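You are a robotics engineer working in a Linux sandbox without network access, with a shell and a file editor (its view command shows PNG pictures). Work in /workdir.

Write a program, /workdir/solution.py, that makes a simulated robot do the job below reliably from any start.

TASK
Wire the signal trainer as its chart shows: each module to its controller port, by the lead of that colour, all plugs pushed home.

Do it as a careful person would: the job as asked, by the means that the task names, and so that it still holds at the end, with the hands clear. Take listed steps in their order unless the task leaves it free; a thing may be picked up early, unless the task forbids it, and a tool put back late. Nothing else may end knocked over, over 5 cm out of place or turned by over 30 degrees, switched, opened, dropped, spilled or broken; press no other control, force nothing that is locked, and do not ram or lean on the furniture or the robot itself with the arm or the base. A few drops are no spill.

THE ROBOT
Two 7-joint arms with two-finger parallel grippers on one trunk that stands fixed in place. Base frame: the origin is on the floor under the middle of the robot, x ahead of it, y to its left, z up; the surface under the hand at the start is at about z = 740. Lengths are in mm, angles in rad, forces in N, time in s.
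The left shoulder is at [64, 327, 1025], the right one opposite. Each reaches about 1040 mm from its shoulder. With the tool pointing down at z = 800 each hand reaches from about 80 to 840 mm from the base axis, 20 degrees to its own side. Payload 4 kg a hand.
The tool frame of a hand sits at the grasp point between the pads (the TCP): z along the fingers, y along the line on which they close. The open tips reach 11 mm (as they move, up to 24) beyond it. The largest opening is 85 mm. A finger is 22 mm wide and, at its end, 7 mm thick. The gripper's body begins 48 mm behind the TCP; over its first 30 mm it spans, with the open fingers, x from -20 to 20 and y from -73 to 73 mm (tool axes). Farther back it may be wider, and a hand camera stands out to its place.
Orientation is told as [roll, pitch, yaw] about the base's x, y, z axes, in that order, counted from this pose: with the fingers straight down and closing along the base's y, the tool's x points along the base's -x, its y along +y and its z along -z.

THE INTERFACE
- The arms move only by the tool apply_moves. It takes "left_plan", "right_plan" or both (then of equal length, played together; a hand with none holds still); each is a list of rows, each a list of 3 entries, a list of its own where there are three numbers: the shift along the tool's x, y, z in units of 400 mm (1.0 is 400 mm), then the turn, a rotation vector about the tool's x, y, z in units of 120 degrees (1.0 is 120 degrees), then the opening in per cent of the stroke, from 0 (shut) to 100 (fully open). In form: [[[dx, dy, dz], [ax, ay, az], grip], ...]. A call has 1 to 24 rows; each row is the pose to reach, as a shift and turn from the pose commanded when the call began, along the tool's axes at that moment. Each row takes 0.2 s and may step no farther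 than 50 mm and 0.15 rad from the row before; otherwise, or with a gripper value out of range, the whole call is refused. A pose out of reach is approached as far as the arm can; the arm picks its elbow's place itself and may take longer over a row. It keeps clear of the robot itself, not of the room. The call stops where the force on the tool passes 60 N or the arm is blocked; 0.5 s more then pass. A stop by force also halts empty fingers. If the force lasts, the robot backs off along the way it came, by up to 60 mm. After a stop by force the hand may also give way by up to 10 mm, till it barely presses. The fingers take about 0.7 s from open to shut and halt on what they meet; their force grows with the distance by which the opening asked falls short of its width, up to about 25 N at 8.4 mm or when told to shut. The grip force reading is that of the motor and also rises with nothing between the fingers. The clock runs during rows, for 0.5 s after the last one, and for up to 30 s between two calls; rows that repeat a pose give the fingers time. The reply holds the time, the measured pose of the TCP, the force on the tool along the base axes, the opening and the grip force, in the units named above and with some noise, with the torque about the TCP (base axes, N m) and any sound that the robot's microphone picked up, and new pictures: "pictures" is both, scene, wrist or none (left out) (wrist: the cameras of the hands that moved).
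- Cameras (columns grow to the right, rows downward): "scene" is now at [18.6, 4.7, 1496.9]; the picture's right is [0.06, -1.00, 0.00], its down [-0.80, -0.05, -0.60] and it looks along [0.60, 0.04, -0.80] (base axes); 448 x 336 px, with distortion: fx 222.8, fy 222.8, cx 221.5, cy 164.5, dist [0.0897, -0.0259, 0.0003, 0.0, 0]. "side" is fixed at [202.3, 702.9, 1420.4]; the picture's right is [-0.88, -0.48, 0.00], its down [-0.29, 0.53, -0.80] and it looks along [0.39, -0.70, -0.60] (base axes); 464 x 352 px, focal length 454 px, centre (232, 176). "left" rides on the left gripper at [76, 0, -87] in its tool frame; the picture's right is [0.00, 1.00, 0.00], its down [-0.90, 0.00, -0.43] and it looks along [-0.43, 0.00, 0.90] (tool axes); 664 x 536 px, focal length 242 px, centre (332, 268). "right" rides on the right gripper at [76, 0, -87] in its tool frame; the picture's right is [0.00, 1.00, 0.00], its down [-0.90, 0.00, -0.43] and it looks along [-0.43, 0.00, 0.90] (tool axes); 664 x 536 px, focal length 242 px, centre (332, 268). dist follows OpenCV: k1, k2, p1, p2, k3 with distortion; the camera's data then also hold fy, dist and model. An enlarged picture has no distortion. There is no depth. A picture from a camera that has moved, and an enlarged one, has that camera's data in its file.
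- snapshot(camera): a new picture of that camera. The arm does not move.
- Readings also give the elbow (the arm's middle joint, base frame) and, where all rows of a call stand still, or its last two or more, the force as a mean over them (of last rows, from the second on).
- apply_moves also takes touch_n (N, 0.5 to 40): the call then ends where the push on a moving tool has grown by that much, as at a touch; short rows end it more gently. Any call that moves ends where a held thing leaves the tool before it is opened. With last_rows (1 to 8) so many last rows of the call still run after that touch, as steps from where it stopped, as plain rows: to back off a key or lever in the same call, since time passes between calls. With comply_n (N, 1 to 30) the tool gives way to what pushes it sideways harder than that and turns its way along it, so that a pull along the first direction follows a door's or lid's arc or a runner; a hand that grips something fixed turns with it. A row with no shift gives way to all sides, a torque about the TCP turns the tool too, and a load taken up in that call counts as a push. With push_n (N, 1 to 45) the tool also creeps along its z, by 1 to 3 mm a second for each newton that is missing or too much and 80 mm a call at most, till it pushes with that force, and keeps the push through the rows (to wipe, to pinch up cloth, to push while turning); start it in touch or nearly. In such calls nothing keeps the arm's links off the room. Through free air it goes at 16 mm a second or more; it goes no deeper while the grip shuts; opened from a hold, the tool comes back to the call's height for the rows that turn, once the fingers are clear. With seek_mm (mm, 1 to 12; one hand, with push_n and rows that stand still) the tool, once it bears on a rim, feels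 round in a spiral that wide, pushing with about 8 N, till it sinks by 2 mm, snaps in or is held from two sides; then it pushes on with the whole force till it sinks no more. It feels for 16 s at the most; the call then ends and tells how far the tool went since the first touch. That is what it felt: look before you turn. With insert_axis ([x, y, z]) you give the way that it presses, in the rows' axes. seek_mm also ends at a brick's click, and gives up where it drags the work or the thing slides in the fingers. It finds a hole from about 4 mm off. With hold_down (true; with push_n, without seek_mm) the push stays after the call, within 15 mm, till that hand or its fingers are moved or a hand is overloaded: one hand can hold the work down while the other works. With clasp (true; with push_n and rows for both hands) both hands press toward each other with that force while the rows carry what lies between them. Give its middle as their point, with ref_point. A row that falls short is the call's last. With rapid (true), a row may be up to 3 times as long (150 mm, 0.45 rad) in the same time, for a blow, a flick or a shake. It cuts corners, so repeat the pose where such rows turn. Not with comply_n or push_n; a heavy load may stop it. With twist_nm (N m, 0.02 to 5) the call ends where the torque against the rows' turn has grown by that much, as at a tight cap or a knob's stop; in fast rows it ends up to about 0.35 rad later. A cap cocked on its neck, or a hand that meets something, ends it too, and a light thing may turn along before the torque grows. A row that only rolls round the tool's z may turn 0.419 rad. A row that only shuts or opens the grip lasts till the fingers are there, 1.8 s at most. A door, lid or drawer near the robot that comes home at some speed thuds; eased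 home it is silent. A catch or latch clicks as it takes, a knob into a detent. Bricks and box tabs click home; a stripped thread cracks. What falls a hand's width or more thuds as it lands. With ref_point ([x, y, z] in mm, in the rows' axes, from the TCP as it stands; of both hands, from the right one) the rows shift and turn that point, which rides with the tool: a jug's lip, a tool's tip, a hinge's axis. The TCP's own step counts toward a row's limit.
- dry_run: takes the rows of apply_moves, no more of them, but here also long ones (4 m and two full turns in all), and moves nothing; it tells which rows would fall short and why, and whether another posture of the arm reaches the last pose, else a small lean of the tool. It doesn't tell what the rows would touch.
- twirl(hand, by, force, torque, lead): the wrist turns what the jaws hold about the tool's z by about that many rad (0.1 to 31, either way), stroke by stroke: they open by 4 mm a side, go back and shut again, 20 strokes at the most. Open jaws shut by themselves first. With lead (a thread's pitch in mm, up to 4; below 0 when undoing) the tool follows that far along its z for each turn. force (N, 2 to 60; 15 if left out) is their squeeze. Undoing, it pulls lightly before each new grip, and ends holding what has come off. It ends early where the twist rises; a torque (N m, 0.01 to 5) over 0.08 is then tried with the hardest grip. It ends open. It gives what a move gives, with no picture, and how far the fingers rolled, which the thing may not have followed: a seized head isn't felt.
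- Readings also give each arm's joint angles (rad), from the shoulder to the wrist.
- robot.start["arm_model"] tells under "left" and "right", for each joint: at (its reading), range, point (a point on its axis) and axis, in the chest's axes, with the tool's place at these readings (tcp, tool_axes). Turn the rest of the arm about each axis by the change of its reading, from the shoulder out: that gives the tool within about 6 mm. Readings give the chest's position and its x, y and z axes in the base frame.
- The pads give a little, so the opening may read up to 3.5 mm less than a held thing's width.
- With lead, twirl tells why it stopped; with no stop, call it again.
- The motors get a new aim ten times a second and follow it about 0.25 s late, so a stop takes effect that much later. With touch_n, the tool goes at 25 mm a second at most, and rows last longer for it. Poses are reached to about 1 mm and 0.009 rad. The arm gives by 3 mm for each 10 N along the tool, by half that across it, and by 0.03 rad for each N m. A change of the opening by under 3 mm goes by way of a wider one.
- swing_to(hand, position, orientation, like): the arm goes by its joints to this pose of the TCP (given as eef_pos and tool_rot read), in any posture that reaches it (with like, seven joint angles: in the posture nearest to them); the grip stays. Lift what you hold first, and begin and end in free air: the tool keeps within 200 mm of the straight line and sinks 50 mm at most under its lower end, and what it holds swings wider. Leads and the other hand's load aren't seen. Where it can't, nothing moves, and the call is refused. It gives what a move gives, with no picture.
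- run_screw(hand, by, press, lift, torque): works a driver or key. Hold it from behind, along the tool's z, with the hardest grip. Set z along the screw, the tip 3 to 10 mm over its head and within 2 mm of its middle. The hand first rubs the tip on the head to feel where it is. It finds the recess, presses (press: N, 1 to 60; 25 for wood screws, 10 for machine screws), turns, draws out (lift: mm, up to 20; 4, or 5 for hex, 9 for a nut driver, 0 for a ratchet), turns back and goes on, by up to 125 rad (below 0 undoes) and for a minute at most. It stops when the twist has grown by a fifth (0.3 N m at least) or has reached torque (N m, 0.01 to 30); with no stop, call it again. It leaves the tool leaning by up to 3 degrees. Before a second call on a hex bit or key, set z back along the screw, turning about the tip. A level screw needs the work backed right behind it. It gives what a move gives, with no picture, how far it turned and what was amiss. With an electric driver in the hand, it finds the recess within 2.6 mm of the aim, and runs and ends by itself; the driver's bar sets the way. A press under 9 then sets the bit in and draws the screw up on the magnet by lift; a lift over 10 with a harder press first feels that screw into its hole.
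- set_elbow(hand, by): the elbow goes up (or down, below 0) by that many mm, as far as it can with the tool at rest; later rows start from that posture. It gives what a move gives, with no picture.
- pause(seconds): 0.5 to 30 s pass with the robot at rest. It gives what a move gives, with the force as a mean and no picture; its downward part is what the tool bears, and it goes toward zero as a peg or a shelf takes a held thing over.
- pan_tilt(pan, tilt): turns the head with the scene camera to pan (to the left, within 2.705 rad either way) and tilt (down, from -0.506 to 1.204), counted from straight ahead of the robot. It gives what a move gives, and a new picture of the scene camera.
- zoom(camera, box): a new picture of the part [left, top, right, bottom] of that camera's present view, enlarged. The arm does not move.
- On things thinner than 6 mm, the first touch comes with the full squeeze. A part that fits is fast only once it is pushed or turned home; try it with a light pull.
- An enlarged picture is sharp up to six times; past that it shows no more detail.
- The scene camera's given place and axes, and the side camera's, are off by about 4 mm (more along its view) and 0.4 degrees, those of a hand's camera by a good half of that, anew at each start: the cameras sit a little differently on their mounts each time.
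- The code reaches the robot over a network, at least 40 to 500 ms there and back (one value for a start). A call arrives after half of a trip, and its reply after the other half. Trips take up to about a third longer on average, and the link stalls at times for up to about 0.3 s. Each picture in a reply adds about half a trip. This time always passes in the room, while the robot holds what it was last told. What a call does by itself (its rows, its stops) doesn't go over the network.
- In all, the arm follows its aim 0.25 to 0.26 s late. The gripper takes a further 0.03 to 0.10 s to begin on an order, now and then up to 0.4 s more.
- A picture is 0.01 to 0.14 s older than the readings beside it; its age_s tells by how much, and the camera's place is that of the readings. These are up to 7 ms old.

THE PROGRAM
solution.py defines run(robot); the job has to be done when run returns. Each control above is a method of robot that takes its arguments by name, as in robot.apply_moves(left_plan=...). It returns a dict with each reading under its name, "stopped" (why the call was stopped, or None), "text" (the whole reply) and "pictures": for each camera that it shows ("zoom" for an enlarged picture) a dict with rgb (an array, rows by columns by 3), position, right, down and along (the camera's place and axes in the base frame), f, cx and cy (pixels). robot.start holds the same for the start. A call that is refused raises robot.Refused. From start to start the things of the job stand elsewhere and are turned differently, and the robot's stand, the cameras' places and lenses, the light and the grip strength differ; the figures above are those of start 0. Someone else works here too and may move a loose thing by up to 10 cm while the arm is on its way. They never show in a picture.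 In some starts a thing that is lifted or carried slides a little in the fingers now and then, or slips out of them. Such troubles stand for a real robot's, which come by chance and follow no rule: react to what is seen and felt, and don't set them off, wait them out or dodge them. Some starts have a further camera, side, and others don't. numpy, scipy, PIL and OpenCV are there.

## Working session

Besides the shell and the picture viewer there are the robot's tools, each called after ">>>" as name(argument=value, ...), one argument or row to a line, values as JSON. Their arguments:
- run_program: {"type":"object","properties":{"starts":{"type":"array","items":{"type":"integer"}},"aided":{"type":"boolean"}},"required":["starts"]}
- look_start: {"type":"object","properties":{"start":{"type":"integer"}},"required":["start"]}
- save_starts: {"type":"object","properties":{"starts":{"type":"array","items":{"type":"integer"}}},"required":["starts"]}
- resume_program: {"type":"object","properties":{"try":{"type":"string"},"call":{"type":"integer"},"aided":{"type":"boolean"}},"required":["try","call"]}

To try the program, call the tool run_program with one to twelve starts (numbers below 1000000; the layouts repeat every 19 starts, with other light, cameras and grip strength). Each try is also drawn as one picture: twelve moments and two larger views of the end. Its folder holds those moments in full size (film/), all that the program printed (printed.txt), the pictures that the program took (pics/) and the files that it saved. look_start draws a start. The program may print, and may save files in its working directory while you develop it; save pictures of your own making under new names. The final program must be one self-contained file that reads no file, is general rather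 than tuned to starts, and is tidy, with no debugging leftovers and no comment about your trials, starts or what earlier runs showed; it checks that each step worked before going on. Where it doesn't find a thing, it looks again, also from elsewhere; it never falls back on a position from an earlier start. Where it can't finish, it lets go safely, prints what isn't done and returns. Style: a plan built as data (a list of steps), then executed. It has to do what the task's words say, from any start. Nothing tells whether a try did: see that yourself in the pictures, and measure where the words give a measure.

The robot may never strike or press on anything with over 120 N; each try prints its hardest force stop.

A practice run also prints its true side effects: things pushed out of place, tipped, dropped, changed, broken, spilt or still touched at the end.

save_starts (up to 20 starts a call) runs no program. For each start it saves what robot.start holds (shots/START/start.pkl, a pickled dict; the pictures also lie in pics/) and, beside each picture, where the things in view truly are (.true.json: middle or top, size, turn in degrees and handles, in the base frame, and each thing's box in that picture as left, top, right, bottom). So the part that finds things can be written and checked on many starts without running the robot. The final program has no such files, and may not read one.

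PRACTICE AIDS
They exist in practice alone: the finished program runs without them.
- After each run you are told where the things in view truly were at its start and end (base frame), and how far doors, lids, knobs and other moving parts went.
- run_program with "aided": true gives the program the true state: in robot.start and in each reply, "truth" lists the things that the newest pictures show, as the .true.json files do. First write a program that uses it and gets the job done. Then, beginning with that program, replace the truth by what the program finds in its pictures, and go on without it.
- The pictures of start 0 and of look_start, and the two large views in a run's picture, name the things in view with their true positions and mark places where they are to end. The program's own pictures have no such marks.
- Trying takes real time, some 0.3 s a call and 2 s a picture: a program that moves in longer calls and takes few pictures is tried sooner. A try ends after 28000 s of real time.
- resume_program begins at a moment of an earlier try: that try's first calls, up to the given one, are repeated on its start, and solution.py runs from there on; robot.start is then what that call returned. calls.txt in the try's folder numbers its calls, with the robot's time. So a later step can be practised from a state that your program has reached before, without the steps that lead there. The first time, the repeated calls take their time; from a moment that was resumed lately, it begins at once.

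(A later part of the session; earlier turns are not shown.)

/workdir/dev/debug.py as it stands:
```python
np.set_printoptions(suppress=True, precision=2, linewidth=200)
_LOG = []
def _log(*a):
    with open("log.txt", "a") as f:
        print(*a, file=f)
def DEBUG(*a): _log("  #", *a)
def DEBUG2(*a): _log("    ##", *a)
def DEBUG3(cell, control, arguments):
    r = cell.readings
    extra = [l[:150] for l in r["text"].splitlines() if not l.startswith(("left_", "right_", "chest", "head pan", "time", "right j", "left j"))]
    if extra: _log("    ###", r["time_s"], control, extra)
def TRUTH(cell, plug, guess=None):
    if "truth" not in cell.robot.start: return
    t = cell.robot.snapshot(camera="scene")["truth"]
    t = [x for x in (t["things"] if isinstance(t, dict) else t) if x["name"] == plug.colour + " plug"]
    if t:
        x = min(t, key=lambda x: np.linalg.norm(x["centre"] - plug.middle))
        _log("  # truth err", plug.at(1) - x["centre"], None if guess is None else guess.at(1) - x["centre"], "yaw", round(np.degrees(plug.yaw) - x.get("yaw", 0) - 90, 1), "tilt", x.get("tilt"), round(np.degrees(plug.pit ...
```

View /workdir/v/m.png

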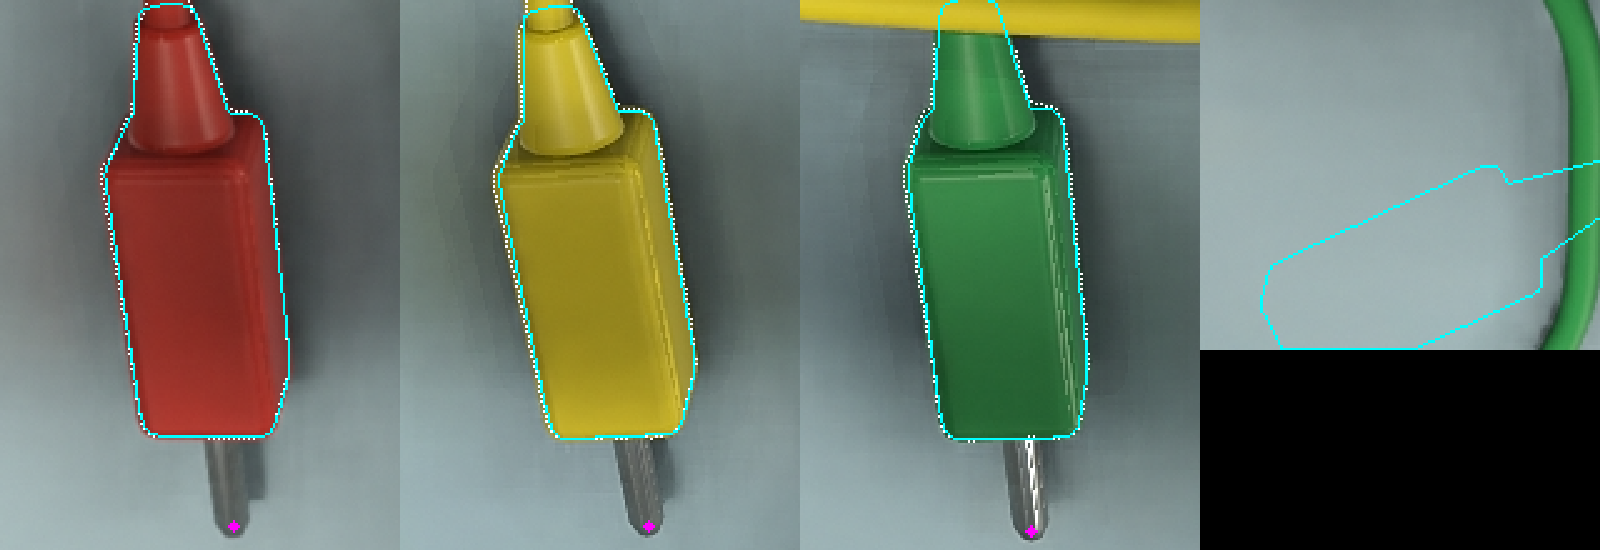

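```bash
cd /workdir && cat build.sh && cat src/a_head.py && cat src/b_view.py
```

```text
#!/bin/bash
# build.sh [extra]: development build with DEBUG output
cd /workdir
{ cat src/a_head.py; cat dev/debug.py; cat src/[b-z]_*.py; [ -n "$1" ] && cat "$1"; } > ${OUT:-solution.py}
"""Wire the signal trainer as its chart shows.

The head camera finds the sockets and reads their labels and the chart.  From that a plan is built, one step
for each plug, and executed.  Every step looks at the leads anew, measures its plug with a hand camera, grips
it, checks it in the fingers, pushes it home and tries it with a light pull.  Lengths are in mm, angles in rad.
"""
import itertools
from dataclasses import dataclass

import cv2
import numpy as np
from scipy import ndimage
from scipy.optimize import least_squares, linear_sum_assignment, lsq_linear
from scipy.spatial.transform import Rotation

UP = np.array([0.0, 0.0, 1.0])
SIDES = {"left": 1, "right": -1}
MODULES = ("BUTTON", "SENSOR", "LAMP", "VALVE")
PORTS = ("IN A", "IN B", "OUT A", "OUT B")
# Hue range in degrees and least saturation of each lead.
COLOURS = {"red": (-14, 11, 0.42), "yellow": (44, 72, 0.45), "green": (105, 162, 0.34), "blue": (212, 236, 0.46)}

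TABLE_Z = 740.0         # roughly; the sockets' measured height refines it
SOCKET_HEIGHT = 45.0    # over the table
RING_RADIUS, HOLE_RADIUS = 7.5, 2.8
# A plug along its axis, from the middle of its square body toward the pin.
BODY_HALF, BODY_RADIUS, BODY_ROUNDING = 13.0, 6.5, 1.3
PIN_TIP, BOOT_END = 27.0, -25.0
BOOT_RADII, CABLE_RADIUS = (4.4, 2.7), 1.8
LEAD_SPAN = 300.0       # how far apart the two plugs of a lead may be taken


class Trouble(Exception):
    """A step did not work out."""


def unit(v):
    return np.asarray(v, float) / np.linalg.norm(v)


def wrap(angle):
    return (angle + np.pi) % (2 * np.pi) - np.pi


def heading(yaw):
    return np.array([np.cos(yaw), np.sin(yaw), 0.0])


def bearing(v):
    return float(np.arctan2(v[1], v[0]))


def turn(rotvec):
    return Rotation.from_rotvec(rotvec).as_matrix()


def euler(roll, pitch, yaw):
    return Rotation.from_euler("xyz", [roll, pitch, yaw]).as_matrix()


# ---------------------------------------------------------------- pictures

class View:
    """A picture and its camera.  The rows of axes are the picture's right, its down and the line of sight."""

    def __init__(self, picture, mount=np.zeros(6)):
        self.rgb = picture["rgb"]
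        self.f = picture["f"]
        self.middle = np.array([picture["cx"], picture["cy"]]) - 0.5
        self.given = (np.array(picture["position"], float),
                      np.array([picture["right"], picture["down"], picture["along"]], float))
        self.remount(mount)
        self.masks = {}

    def remount(self, mount):
        """Corrects the camera's given place by a shift and a turn in its own axes."""
        position, axes = self.given
        self.position = position + mount[:3] @ axes
        self.axes = turn(mount[3:]) @ axes

    def depth(self, points):
        return (np.asarray(points) - self.position) @ self.axes[2]

    def project(self, points):
        local = (np.asarray(points) - self.position) @ self.axes.T
        return self.middle + self.f * local[..., :2] / np.maximum(local[..., 2:], 1.0)

    def shows(self, points, margin=0):
        pixels = self.project(points)
        return ((pixels >= margin) & (pixels <= np.array(self.rgb.shape[1::-1]) - 1 - margin)).all(-1)

    def sample(self, image, points):
        """The image's values at a grid of points in space."""
        pixels = self.project(points).astype(np.float32)
        return cv2.remap(image, pixels[..., 0], pixels[..., 1], cv2.INTER_LINEAR)

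    def grey(self):
        return cv2.cvtColor(self.rgb, cv2.COLOR_RGB2GRAY).astype(np.float32)

    def mask(self, colour):
        """1 where the picture shows that lead colour, else 0."""
        if not self.masks:
            smooth = cv2.GaussianBlur(self.rgb.astype(np.float32) / 255, (0, 0), 0.7)
            hue, saturation, value = cv2.split(cv2.cvtColor(smooth, cv2.COLOR_RGB2HSV))
            for name, (low, high, least) in COLOURS.items():
                inside = ((hue - low) % 360 < high - low) & (saturation > least) & (saturation * value > 0.09)
                self.masks[name] = inside.astype(np.float32)
        return self.masks[colour]


def grid(middle, across, down, half_width, half_height, step):
    """Points on a plane, laid out as a picture whose right is across."""
    columns = np.arange(-half_width, half_width + step / 2, step)[None, :, None]
    rows = np.arange(-half_height, half_height + step / 2, step)[:, None, None]
    return np.asarray(middle) + columns * np.asarray(across) + rows * np.asarray(down)


def ring_match(image, step, squash=1.0):
    """How well each pixel of a flattened picture passes for the middle of a socket's ring."""
    reach = int(1.5 * RING_RADIUS / step)
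    y, x = np.mgrid[-reach:reach + 1, -reach:reach + 1] * step
    radius = np.hypot(x, y / squash)
    ring = cv2.GaussianBlur(((radius < RING_RADIUS) & (radius > HOLE_RADIUS)).astype(np.float32), (0, 0), 0.8 / step)
    padded = cv2.copyMakeBorder(image, *[reach] * 4, cv2.BORDER_REPLICATE)
    contrast = cv2.matchTemplate(padded, (ring - ring.mean()) / (ring.var() * ring.size), cv2.TM_CCORR)
    return cv2.matchTemplate(padded, ring, cv2.TM_CCOEFF_NORMED) * (contrast > 20)


def word_picture(word):
    """The word in bold capitals, bright on dark, 40 pixels high."""
    parts = []
    for letter in word:
        width = {" ": 8, "I": 9, "M": 41, "O": 40, "A": 40, "V": 38, "L": 30, "E": 32, "P": 32}.get(letter, 35)
        glyph = np.zeros((140, 140), np.uint8)
        cv2.putText(glyph, letter, (20, 110), cv2.FONT_HERSHEY_SIMPLEX, 3.5, 255, 16)
        if letter != " ":
            x, y, w, h = cv2.boundingRect(glyph)
            glyph = glyph[y:y + h, x:x + w]
        gap = 2 if letter in "ALTV" else 4
        parts.append(np.pad(cv2.resize(glyph, (width, 40), interpolation=cv2.INTER_AREA), ((0, 0), (gap, gap))))
    return np.hstack(parts).astype(np.float32)


def read_words(patches, words):
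    """Gives each patch (bright letters 11 to 24 pixels high) one of the words, or None where that is in doubt."""
    scores = np.zeros((len(patches), len(words)))
    for j, word in enumerate(words):
        picture = np.pad(word_picture(word), ((7, 7), (12, 12)))
        for height, stretch in itertools.product(np.geomspace(11, 24, 10), np.geomspace(0.74, 1.12, 12)):
            template = cv2.resize(picture, None, fx=height * stretch / 40, fy=height / 40, interpolation=cv2.INTER_AREA)
            template = cv2.GaussianBlur(template, (0, 0), 1.0)
            for i, patch in enumerate(patches):
                if (np.array(template.shape) <= patch.shape).all():
                    scores[i, j] = max(scores[i, j], cv2.matchTemplate(patch, template, cv2.TM_CCOEFF_NORMED).max())
    rows, columns = linear_sum_assignment(scores, maximize=True)
    chosen = scores[:, columns]
    gain = np.diag(chosen)[:, None] + np.diag(chosen) - chosen - chosen.T + np.eye(len(rows))
    DEBUG("read", np.round(np.diag(chosen), 2), round(gain.min(), 3))
    if np.diag(chosen).min() < 0.5 or gain.min() < 0.03:
        return None
    return [words[j] for j in columns]


def read_chart(view):
    """The chart's rows as (module, colour, port), or None."""
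    bars = {}
    for colour in COLOURS:
        count, labels = cv2.connectedComponents(view.mask(colour).astype(np.uint8))
        for label in range(1, count):
            pixels = np.argwhere(labels == label)[:, ::-1].astype(float)
            if np.ptp(pixels[:, 0]) < 40:
                continue
            along = np.linalg.svd(pixels - pixels.mean(0), full_matrices=False)[2][0]
            along *= np.sign(along[0])
            offsets = (pixels - pixels.mean(0)) @ np.array([along, [-along[1], along[0]]]).T
            if along[0] > 0.85 and np.ptp(offsets[:, 1]) < 0.12 * np.ptp(offsets[:, 0]):
                ends = pixels.mean(0) + np.outer([offsets[:, 0].min(), offsets[:, 0].max()], along)
                bars.setdefault(colour, []).append(ends)
    if len(bars) < len(COLOURS):
        return None
    ends = np.array(min(itertools.product(*bars.values()), key=lambda four: np.ptp(four, axis=0).sum()))
    order = np.argsort(ends[:, 0, 1])
    ink, columns = -view.grey(), []
    for side, words in enumerate((MODULES, PORTS)):
        down = (ends[order[-1], side] - ends[order[0], side]) / 3
        patches = []
        for bar in ends:
            along = bar[1] - bar[0]
            middle = bar[side] + along * (0.33 if side else -0.33)
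            pixels = grid(middle, along / 170, down / 50, 64, 22, 1).astype(np.float32)
            patches.append(cv2.remap(ink, pixels[..., 0], pixels[..., 1], cv2.INTER_CUBIC, None, cv2.BORDER_REPLICATE))
        columns.append(read_words(patches, words))
    if None in columns:
        return None
    return [(columns[0][i], list(bars)[i], columns[1][i]) for i in order]


# ---------------------------------------------------------------- the trainer

@dataclass
class Trainer:
    """The row of sockets: its middle, the way in which plugs go in, and each socket's offset to the left."""
    middle: np.ndarray
    yaw: float
    offsets: np.ndarray
    labels: list = None

    @property
    def inward(self):
        return heading(self.yaw)

    @property
    def left(self):
        return heading(self.yaw + np.pi / 2)

    @property
    def table(self):
        return self.middle[2] - SOCKET_HEIGHT

    def at(self, before, left, height=SOCKET_HEIGHT):
        """The point so far before the front, left of the middle and over the table."""
        return self.middle - before * self.inward + left * self.left + (height - SOCKET_HEIGHT) * UP

    def local(self, points):
        """The reverse of at."""
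        return (np.asarray(points) - self.middle) @ np.array([-self.inward, self.left, UP]).T + SOCKET_HEIGHT * UP

    def offset(self, label):
        return self.offsets[self.labels.index(label)]

    def socket(self, label):
        return self.at(0, self.offset(label))

    def clearance(self, points):
        """The least distance of the points from the boxes, the parts on top of them and the chart."""
        local = self.local(points)
        local[:, 1] = np.abs(local[:, 1])
        width = np.abs(self.offsets).max()
        blocks = ((0, width + 45, 88), (-24, width + 35, 158), (-115, 240, 430))
        return min(np.max([local[:, 0] - front, local[:, 1] - half, local[:, 2] - top], axis=0).min()
                   for front, half, top in blocks)


def find_trainer(views):
    """Finds the row of socket rings in pictures from the head, or gives None."""
    points = grid([600, 0, TABLE_Z + SOCKET_HEIGHT], [0, -1, 0], [-1, 0, 0], 700, 330, 1.0)
    score = np.max([ring_match(view.sample(view.grey(), points), 1.0, 0.75) * view.shows(points, 6)
                    for view in views], axis=0)
    peaks = (score > 0.6) & (score == ndimage.maximum_filter(score, 25))
    rings, scores = points[peaks], score[peaks]
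    wanted, best = len(MODULES + PORTS), (0, None)
    for a, b in itertools.combinations(rings, 2):
        near = np.flatnonzero((np.abs(np.cross(rings - a, unit(b - a))[:, 2]) < 2.5)
                              & (np.linalg.norm(rings - a, axis=1) < 700))
        near = near[np.argsort(-scores[near])[:wanted]]
        if len(near) == wanted and scores[near].sum() > best[0]:
            best = (scores[near].sum(), rings[near])
    DEBUG("rings", len(rings), round(best[0] / wanted, 2))
    if best[0] < 0.72 * wanted:
        return None
    middle = best[1].mean(0)
    left = np.linalg.svd(best[1] - middle)[2][0]
    left *= np.sign(left[1])
    return Trainer(middle, bearing(left) - np.pi / 2, np.sort((best[1] - middle) @ left))


def read_labels(trainer, views):
    """The words over the sockets, or None."""
    patches = []
    for offset in trainer.offsets:
        half = min(42, 0.56 * np.sort(np.abs(trainer.offsets - offset))[1])
        points = grid(trainer.at(0, offset, SOCKET_HEIGHT + 28), -trainer.left, -UP, half, 13, 0.7)
        view = max(views, key=lambda v: v.shows(points).mean())
        patches.append(view.sample(view.grey(), points))
    return read_words(patches, MODULES + PORTS)


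def find_ring(view, trainer, guess, reach):
    """The middle of the socket ring near the guess, on the trainer's front, or None."""
    step = 0.4
    points = grid(guess, -trainer.left, -UP, reach + 12, reach + 12, step)
    if not view.shows(guess, 8):
        return None
    score = ring_match(view.sample(view.grey(), points), step)
    score[np.linalg.norm(points - guess, axis=2) > reach] = 0
    if score.max() < 0.8:
        return None
    weight = np.maximum(score - 0.9 * score.max(), 0)
    return np.tensordot(weight, points, 2) / weight.sum()


def calibrate(trainer, views):
    """Fits the row of sockets and each hand camera's mount to the rings that views (lists by hand) show."""
    sightings = []
    for h, hand in enumerate(SIDES):
        for view in views[hand]:
            for i, offset in enumerate(trainer.offsets):
                ring = find_ring(view, trainer, trainer.at(0, offset), 20)
                if ring is not None:
                    sightings.append((h, view, i, view.project(ring), view.depth(ring) / view.f))
    if any(len({id(s[1]) for s in sightings if s[0] == h}) < 2 for h in range(2)):
        return None
    start = np.concatenate([np.zeros(12), trainer.middle, [trainer.yaw], trainer.offsets])
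    spread = np.array(([2.0] * 3 + [0.004] * 3) * 2 + [10, 10, 5, 0.02] + [1.5] * len(trainer.offsets))

    def unpack(x):
        x = start + x * spread
        return Trainer(x[12:15], x[15], x[16:], trainer.labels), dict(zip(SIDES, x[:12].reshape(2, 6)))

    def misses(x):
        row, mounts = unpack(x)
        for hand in SIDES:
            for view in views[hand]:
                view.remount(mounts[hand])
        return np.array([(view.project(row.at(0, row.offsets[i])) - pixel) * size
                         for _, view, i, pixel, size in sightings])

    fit = least_squares(lambda x: np.concatenate([misses(x).ravel() / 0.2, x]), np.zeros(len(start)),
                        loss="soft_l1", f_scale=2.0)
    error = np.median(np.linalg.norm(misses(fit.x), axis=1))
    DEBUG("calibrated", len(sightings), round(error, 2), unpack(fit.x))
    return unpack(fit.x) if error < 0.8 else None
```

```bash
cd /workdir && cat src/c_plug.py && cat src/d_hand.py
```

```text
# ---------------------------------------------------------------- plugs and cables

@dataclass
class Plug:
    """A plug's pose: the middle of its body, and axes whose x points along the pin."""
    colour: str
    middle: np.ndarray
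    axes: np.ndarray

    @property
    def yaw(self):
        return bearing(self.axes[:, 0])

    @property
    def pitch(self):
        """How far the pin points up."""
        return float(np.arcsin(self.axes[2, 0]))

    def at(self, along):
        return self.middle + along * self.axes[:, 0]

    def moved(self, change):
        """Shifted (three numbers) and turned (three more) in its own axes."""
        return Plug(self.colour, self.middle + self.axes @ change[:3], self.axes @ turn(change[3:]))


def plug_stencil(yaw):
    """Weights that a plug seen from above fits: 1 mm a pixel, x to the right and y downward."""
    y, x = np.mgrid[-34:35, -34:35]
    along, aside = x * np.cos(yaw) + y * np.sin(yaw), np.abs(y * np.cos(yaw) - x * np.sin(yaw))
    body = (np.abs(along) < BODY_HALF - 1) & (aside < BODY_RADIUS - 1)
    boot = (along < -BODY_HALF) & (along > BOOT_END - 6) & (aside < 2.5)
    around = (along > BOOT_END) & (along < PIN_TIP) & (aside < 14) & (
        (along > BODY_HALF + 4) | (aside > np.where(along < -BODY_HALF - 5, 6, 10)))
    return (0.75 * body / body.sum() + 0.25 * boot / boot.sum() - 1.2 * around / around.sum()).astype(np.float32)


STENCILS = {yaw: plug_stencil(yaw) for yaw in np.radians(np.arange(-180, 180, 6))}


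def spot_plugs(views, colour, points, allowed=True):
    """Rough poses of that colour's plugs on a level grid of points (1 mm apart, along x and y), best first."""
    seen = np.array([view.shows(points) for view in views])
    cover = sum(view.sample(view.mask(colour), points) for view in views) / np.maximum(seen.sum(0), 1) * allowed
    cover = np.pad(cover.astype(np.float32), 46)
    bulk = cv2.blur(cover, (11, 11))
    found = []
    while bulk.max() > 0.5 and len(found) < 8:
        row, column = np.unravel_index(bulk.argmax(), bulk.shape)
        row, column = np.clip([row, column], 46, np.array(bulk.shape) - 47)
        patch = cover[row - 46:row + 47, column - 46:column + 47]
        fits = {yaw: cv2.minMaxLoc(cv2.matchTemplate(patch, stencil, cv2.TM_CCORR)) for yaw, stencil in STENCILS.items()}
        yaw = max(fits, key=lambda y: fits[y][1])
        _, score, _, (dx, dy) = fits[yaw]
        middle = points[row - 46, column - 46] + [dx - 12, dy - 12, 0]
        found.append((score, Plug(colour, middle, euler(0, 0, yaw))))
        cv2.circle(bulk, (int(column), int(row)), 14, 0, -1)
    plugs = []
    for score, plug in sorted(found, key=lambda f: -f[0]):
        if score > 0.5 and all(np.linalg.norm(plug.at(-5) - other.at(-5)) > 12
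                               and not (np.linalg.norm(plug.middle - other.at(-8)) < 14) for other in plugs):
            plugs.append(plug)
            DEBUG2("spot", colour, round(score, 2), plug.middle[:2].round(), round(np.degrees(plug.yaw)))
    return plugs


def outline(view, colour):
    """Pixels on the edge of that colour, but not where another lead or the picture's border cuts it off."""
    mask = cv2.morphologyEx(view.mask(colour), cv2.MORPH_CLOSE, np.ones((3, 3)))
    hidden = np.pad(sum(view.mask(other) for other in COLOURS if other != colour)[1:-1, 1:-1], 1, constant_values=1)
    hidden = cv2.dilate(hidden, np.ones((9, 9)))
    contours = cv2.findContours(mask.astype(np.uint8), cv2.RETR_EXTERNAL, cv2.CHAIN_APPROX_NONE)[0]
    pixels = np.concatenate([c[::2, 0] for c in contours if len(c) > 40] + [np.zeros((0, 2), int)])
    return pixels[hidden[pixels[:, 1], pixels[:, 0]] == 0].astype(float)


def outside_by(view, plug, pixels):
    """How far (mm) each pixel lies outside the plug's silhouette; below 0 inside it."""
    circle = np.linspace(0, 2 * np.pi, 24, endpoint=False)
    core = np.array([BODY_HALF, BODY_RADIUS, BODY_RADIUS]) - BODY_ROUNDING
    body = np.array(list(itertools.product((-1, 1), repeat=3))) * core
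    boot = np.array([[x, r * np.cos(a), r * np.sin(a)]
                     for x, r in zip((-BODY_HALF, BOOT_END), BOOT_RADII) for a in circle[::2]])
    size = view.depth(plug.middle) / view.f
    distances = []
    for corners, radius in ((body, BODY_ROUNDING), (boot, 0.0)):
        corners = plug.middle + corners @ plug.axes.T
        flat = view.project(corners)
        hull = flat[cv2.convexHull(flat.astype(np.float32), returnPoints=False)[:, 0]]
        edges = hull - np.roll(hull, 1, axis=0)
        angles = np.concatenate([circle, np.arctan2(-edges[:, 0], edges[:, 1])])
        normals = np.array([np.cos(angles), np.sin(angles)])
        support = (flat @ normals + (radius * view.f / view.depth(corners))[:, None]).max(0)
        distances.append((pixels @ normals - support).max(1))
    return (np.min(distances, axis=0) + 0.5) * size


def on_cable(view, plug, pixels):
    """Which pixels lie behind the plug's boot, where the cable bends as it likes."""
    end, middle = view.project([plug.at(BOOT_END), plug.middle])
    return (pixels - end) @ unit(middle - end) < 0


def fit_plug(views, guess, spread, reaches=(5.0, 2.5, 1.2)):
    """Fits the plug to its outlines.  spread: how far off the guess may be.  Gives the plug and the share of
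    its outline that agrees."""
    outlines = [outline(view, guess.colour) for view in views]
    spread, x = np.array(spread), np.zeros(6)

    def misses(x, chosen):
        plug = guess.moved(x * spread)
        return np.concatenate([outside_by(view, plug, pixels) for view, pixels in zip(views, chosen)])

    def within(reach):
        plug = guess.moved(x * spread)
        return [pixels[(np.abs(outside_by(view, plug, pixels)) < reach) & ~on_cable(view, plug, pixels)]
                for view, pixels in zip(views, outlines)]

    for reach in reaches:
        chosen = within(reach)
        if min(len(pixels) for pixels in chosen) < 20:
            return guess, 0.0
        weight = np.sqrt(40 * len(views) / sum(len(pixels) for pixels in chosen))
        x = least_squares(lambda x: np.concatenate([misses(x, chosen) * weight / 0.25, x]), x, loss="soft_l1",
                          f_scale=weight * 1.5, max_nfev=25, ftol=1e-4).x
    return guess.moved(x * spread), float(np.mean(np.abs(misses(x, within(4.0))) < 0.6))


def measure_plug(views, guess, table):
    """The pose of the plug near the guess from several close views, or None."""
    points = grid([*guess.middle[:2], table + BODY_RADIUS], [1, 0, 0], [0, 1, 0], 70, 70, 1.0)
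    normal, sums, axis = np.zeros((3, 3)), np.zeros(3), []
    for view in views:
        spotted = spot_plugs([view], guess.colour, points)
        if spotted:
            plug = min(spotted, key=lambda p: np.linalg.norm(p.middle - guess.middle))
            ray = unit(plug.middle - view.position)
            normal += np.eye(3) - np.outer(ray, ray)
            sums += (np.eye(3) - np.outer(ray, ray)) @ view.position
            axis.append(plug.axes[:, 0])
    if len(axis) < 2:
        return None
    middle, yaw = np.linalg.solve(normal, sums), bearing(np.sum(axis, axis=0))
    fits = [fit_plug(views, Plug(guess.colour, middle, euler(roll, 0, yaw + flip)), [6, 6, 8, 0.5, 0.3, 0.3])
            for roll, flip in ((0, 0), (np.pi / 4, 0), (0, np.pi))]
    plug, share = max(fits, key=lambda fit: fit[1])
    DEBUG("measured", plug.middle, np.degrees(Rotation.from_matrix(plug.axes).as_euler("xyz")).round(1), [round(f[1], 2) for f in fits])
    return plug if share > 0.55 and 3 < plug.middle[2] - table < 70 else None


def filled(views, colour, points):
    """Which of a grid of points every view shows as that colour, or hidden behind another lead."""
    own, any_lead = 0, True
    for view in views:
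        own = own + (view.sample(view.mask(colour), points) > 0.3)
        any_lead = any_lead & (view.sample(sum(view.mask(c) for c in COLOURS), points) > 0.3)
    return any_lead & (own >= 2)


# ---------------------------------------------------------------- the hands

TOOL_DOWN = np.diag([-1.0, 1.0, -1.0])
STROKE = 85.0
FINGER_REACH, FINGER_HALF, FINGER_THICK = 24.0, 11.0, 7.5   # of nearly shut fingers, from the TCP
# Joints: the posture aimed at (elbow up and out) and the room kept to.  Both arms count them alike.
POSTURE = np.array([0.0, 0.5, -0.7, 1.4, 0.3, 1.2, 2.3])
POSTURE_WEIGHT = np.array([0.1, 0.1, 1.0, 0.1, 0.1, 0.1, 0.1])
JOINT_LOW = np.array([-2.6, 0.05, -1.9, 0.35, -1.6, 0.3, -2.9])
JOINT_HIGH = np.array([2.6, 1.7, 0.2, 2.4, 1.9, 1.95, 2.92])


@dataclass
class Pose:
    position: np.ndarray
    axes: np.ndarray

    def shifted(self, by):
        return Pose(self.position + by, self.axes)

    def place(self, points):
        return self.position + np.asarray(points) @ self.axes.T

    def local(self, points):
        return (np.asarray(points) - self.position) @ self.axes


def tool_axes(yaw, tilt):
    """Fingers down, leaning by tilt toward the yaw's heading; the camera is on the other side."""
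    return euler(0, -tilt, yaw) @ TOOL_DOWN


def hand_points(opening):
    """Corners of the fingers, links, palm, wrist and camera in the tool frame."""
    side = opening / 2
    levels = ((11, 11, side + 8, FINGER_REACH), (11, 11, side + 14, 0), (14, 14, side + 32, -25), (20, 20, 70, -55),
              (38, 38, 60, -80), (46, 80, 46, -160), (46, 46, 46, -300))
    points = [[x, y, z] for front, back, half, z in levels for x in (-front, back) for y in (-half, 0, half)]
    return np.array(points + list(itertools.product((55, 100), (-22, 22), (-65, -110))), float)


class Hand:
    """One arm with its gripper and camera.  cell keeps the newest readings."""

    def __init__(self, cell, name):
        self.cell, self.robot, self.name, self.side = cell, cell.robot, name, SIDES[name]
        self.grip = 100.0
        self.mount = np.zeros(6)
        start = self.robot.start
        model = start["arm_model"][name]
        chest = Pose(np.array(start["chest position"]), np.array(start["chest axes"]).T)
        self.joints_at = np.array(model["at"])
        self.joint_points = chest.place(model["point"])
        self.joint_axes = np.array([unit(chest.axes @ axis) for axis in model["axis"]])
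        self.tool_at = Pose(chest.place(model["tcp"]), self.pose.axes)
        self.parked = False

    def reading(self, what):
        return self.cell.readings[f"{self.name}_{what}"]

    @property
    def pose(self):
        return Pose(np.array(self.reading("eef_pos"), float), euler(*self.reading("tool_rot")) @ TOOL_DOWN)

    @property
    def force(self):
        return np.array(self.cell.readings.get(f"{self.name}_mean force", self.reading("ft_force")), float)

    def forward(self, joints):
        """The tool's pose at these joint angles, and its Jacobian."""
        moved, points, axes = Pose(np.zeros(3), np.eye(3)), [], []
        turns = turn(self.joint_axes * (joints - self.joints_at)[:, None])
        for point, axis, step in zip(self.joint_points, self.joint_axes, turns):
            points.append(moved.place(point))
            axes.append(moved.axes @ axis)
            moved = Pose(points[-1] - moved.axes @ step @ point, moved.axes @ step)
        tool = Pose(moved.place(self.tool_at.position), moved.axes @ self.tool_at.axes)
        return tool, np.hstack([np.cross(axes, tool.position - np.array(points)), axes]).T

    def posture(self, goal):
        """Joint angles for the pose, well inside their ranges, or None."""
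        scale = np.array([1, 1, 1, 300, 300, 300])
        way = goal.position - self.joint_points[1]
        reach = -self.side * bearing(way)
        joints = POSTURE.copy()
        joints[0] = reach - 0.5
        joints[6] = 2.6 - reach - self.side * wrap(bearing(goal.axes[:, 1]) - np.pi / 2)
        for _ in range(60):
            joints = np.clip(joints, JOINT_LOW, JOINT_HIGH)
            tool, jacobian = self.forward(joints)
            miss = scale * np.concatenate([goal.position - tool.position,
                                           Rotation.from_matrix(goal.axes @ tool.axes.T).as_rotvec()])
            matrix = np.vstack([scale[:, None] * jacobian, np.diag(POSTURE_WEIGHT), 4 * np.eye(7)])
            wanted = np.concatenate([miss, POSTURE_WEIGHT * (POSTURE - joints), np.zeros(7)])
            step = lsq_linear(matrix, wanted, (np.maximum(JOINT_LOW - joints, -0.3), np.minimum(JOINT_HIGH - joints, 0.3)),
                              method="bvls").x
            if np.linalg.norm(miss) < 0.5 or np.abs(step).max() < 2e-3:
                break
            joints = joints + step
        return joints if np.linalg.norm(miss) < 2 else None

    def swing(self, goal):
        """Goes through free air by the joints, into the planned posture."""
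        joints = self.posture(goal)
        if joints is None:
            raise Trouble(f"the {self.name} hand can't reach {goal.position.round()}")
        self.parked = False
        orientation = Rotation.from_matrix(goal.axes @ TOOL_DOWN).as_euler("xyz")
        reply = self.cell.call("swing_to", hand=self.name, position=goal.position.tolist(),
                               orientation=orientation.tolist(), like=joints.tolist())
        if reply["stopped"]:
            raise Trouble(reply["stopped"])

    def rows(self, goals, step, turn_step):
        """Rows for straight lines through the goals."""
        start = here = self.pose
        rows = []
        for goal in goals:
            shift, spin = goal.position - here.position, Rotation.from_matrix(goal.axes @ here.axes.T).as_rotvec()
            count = max(1, int(np.ceil(max(np.linalg.norm(shift) / step, np.linalg.norm(spin) / turn_step))))
            for part in np.arange(1, count + 1) / count:
                turned = Rotation.from_matrix(start.axes.T @ turn(spin * part) @ here.axes).as_rotvec()
                rows.append([(start.local(here.position + shift * part) / 400).tolist(),
                             (turned / np.radians(120)).tolist(), self.grip])
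            here = goal
        return rows

    def go(self, goal, step=40.0, rest=0, **options):
        """Goes straight to the goal in rows of that length.  Gives the reason for a stop, or None."""
        self.parked = False
        for _ in range(12):
            rows = self.rows([goal], step, min(0.14, 0.02 + step / 200))
            rows += rows[-1:] * rest
            stopped = self.cell.call("apply_moves", **{f"{self.name}_plan": rows[:24]}, **options)["stopped"]
            if stopped or len(rows) <= 24:
                return stopped
        return "the hand does not get there"

    def reach(self, goal, step=40.0, within=6.0, **options):
        """As go, where a stop or a shortfall is a trouble."""
        stopped = self.go(goal, step, **options)
        if stopped or np.linalg.norm(self.pose.position - goal.position) > within:
            raise Trouble(stopped or f"the {self.name} hand fell short")

    def settle(self, goal, within=0.5):
        """Takes up what a longer move has left."""
        for _ in range(4):
            if np.linalg.norm(self.pose.position - goal.position) < within:
                break
            self.reach(goal, 4.0, rest=1)

    def stand(self, rows=2, **options):
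        return self.cell.call("apply_moves", **{f"{self.name}_plan": [[[0, 0, 0], [0, 0, 0], self.grip]] * rows}, **options)

    def open(self, width):
        """Sets the opening in mm; 0 grips."""
        self.grip = float(np.clip(100 * width / STROKE, 0, 100))
        self.stand()
        return self.reading("width")

    def can_follow(self, goals):
        """Asks the robot whether straight lines through the goals can be gone from here."""
        reply = self.robot.dry_run(**{f"{self.name}_plan": self.rows(goals, 1000.0, 1.0)})
        return "would fall short" not in reply["text"]

    def park(self):
        if not self.parked:
            self.swing(Pose(np.array([350.0, self.side * 520.0, 1050.0]), tool_axes(self.side * 0.8, 0)))
            self.parked = True

    def look(self, point=None, half_width=None):
        """A picture, or an enlarged one of so many mm either side of the point."""
        if point is None:
            return View(self.robot.snapshot(camera=self.name)["pictures"][self.name], self.mount)
        tool, eye = self.pose, self.eye
        eye.position, eye.axes = tool.place(self.eye_in_tool.position), self.eye_in_tool.axes @ tool.axes.T
        return View(enlarge(self.robot, self.name, eye, point, half_width), self.mount)

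    def learn_camera(self, sightings):
        """Notes the camera's place in the tool frame from pairs of a tool pose and a view."""
        self.eye = sightings[0][1]
        self.eye_in_tool = Pose(np.mean([tool.local(view.position) for tool, view in sightings], axis=0),
                                np.mean([view.axes @ tool.axes for tool, view in sightings], axis=0))
        DEBUG("eye", self.name, self.eye_in_tool.position, np.std([tool.local(view.position) for tool, view in sightings], axis=0), self.eye_in_tool.axes[2])


def enlarge(robot, camera, view, point, half_width):
    """An enlarged picture of so many mm either side of a point in that camera's view."""
    size = np.array(view.rgb.shape[1::-1])
    half = np.minimum(size * half_width * view.f / view.depth(point) / size[0], size / 2)
    middle = np.clip(view.project(point), half, size - half)
    box = np.concatenate([middle - half, middle + half]).round().astype(int).tolist()
    return robot.zoom(camera=camera, box=box)["pictures"]["zoom"]
```

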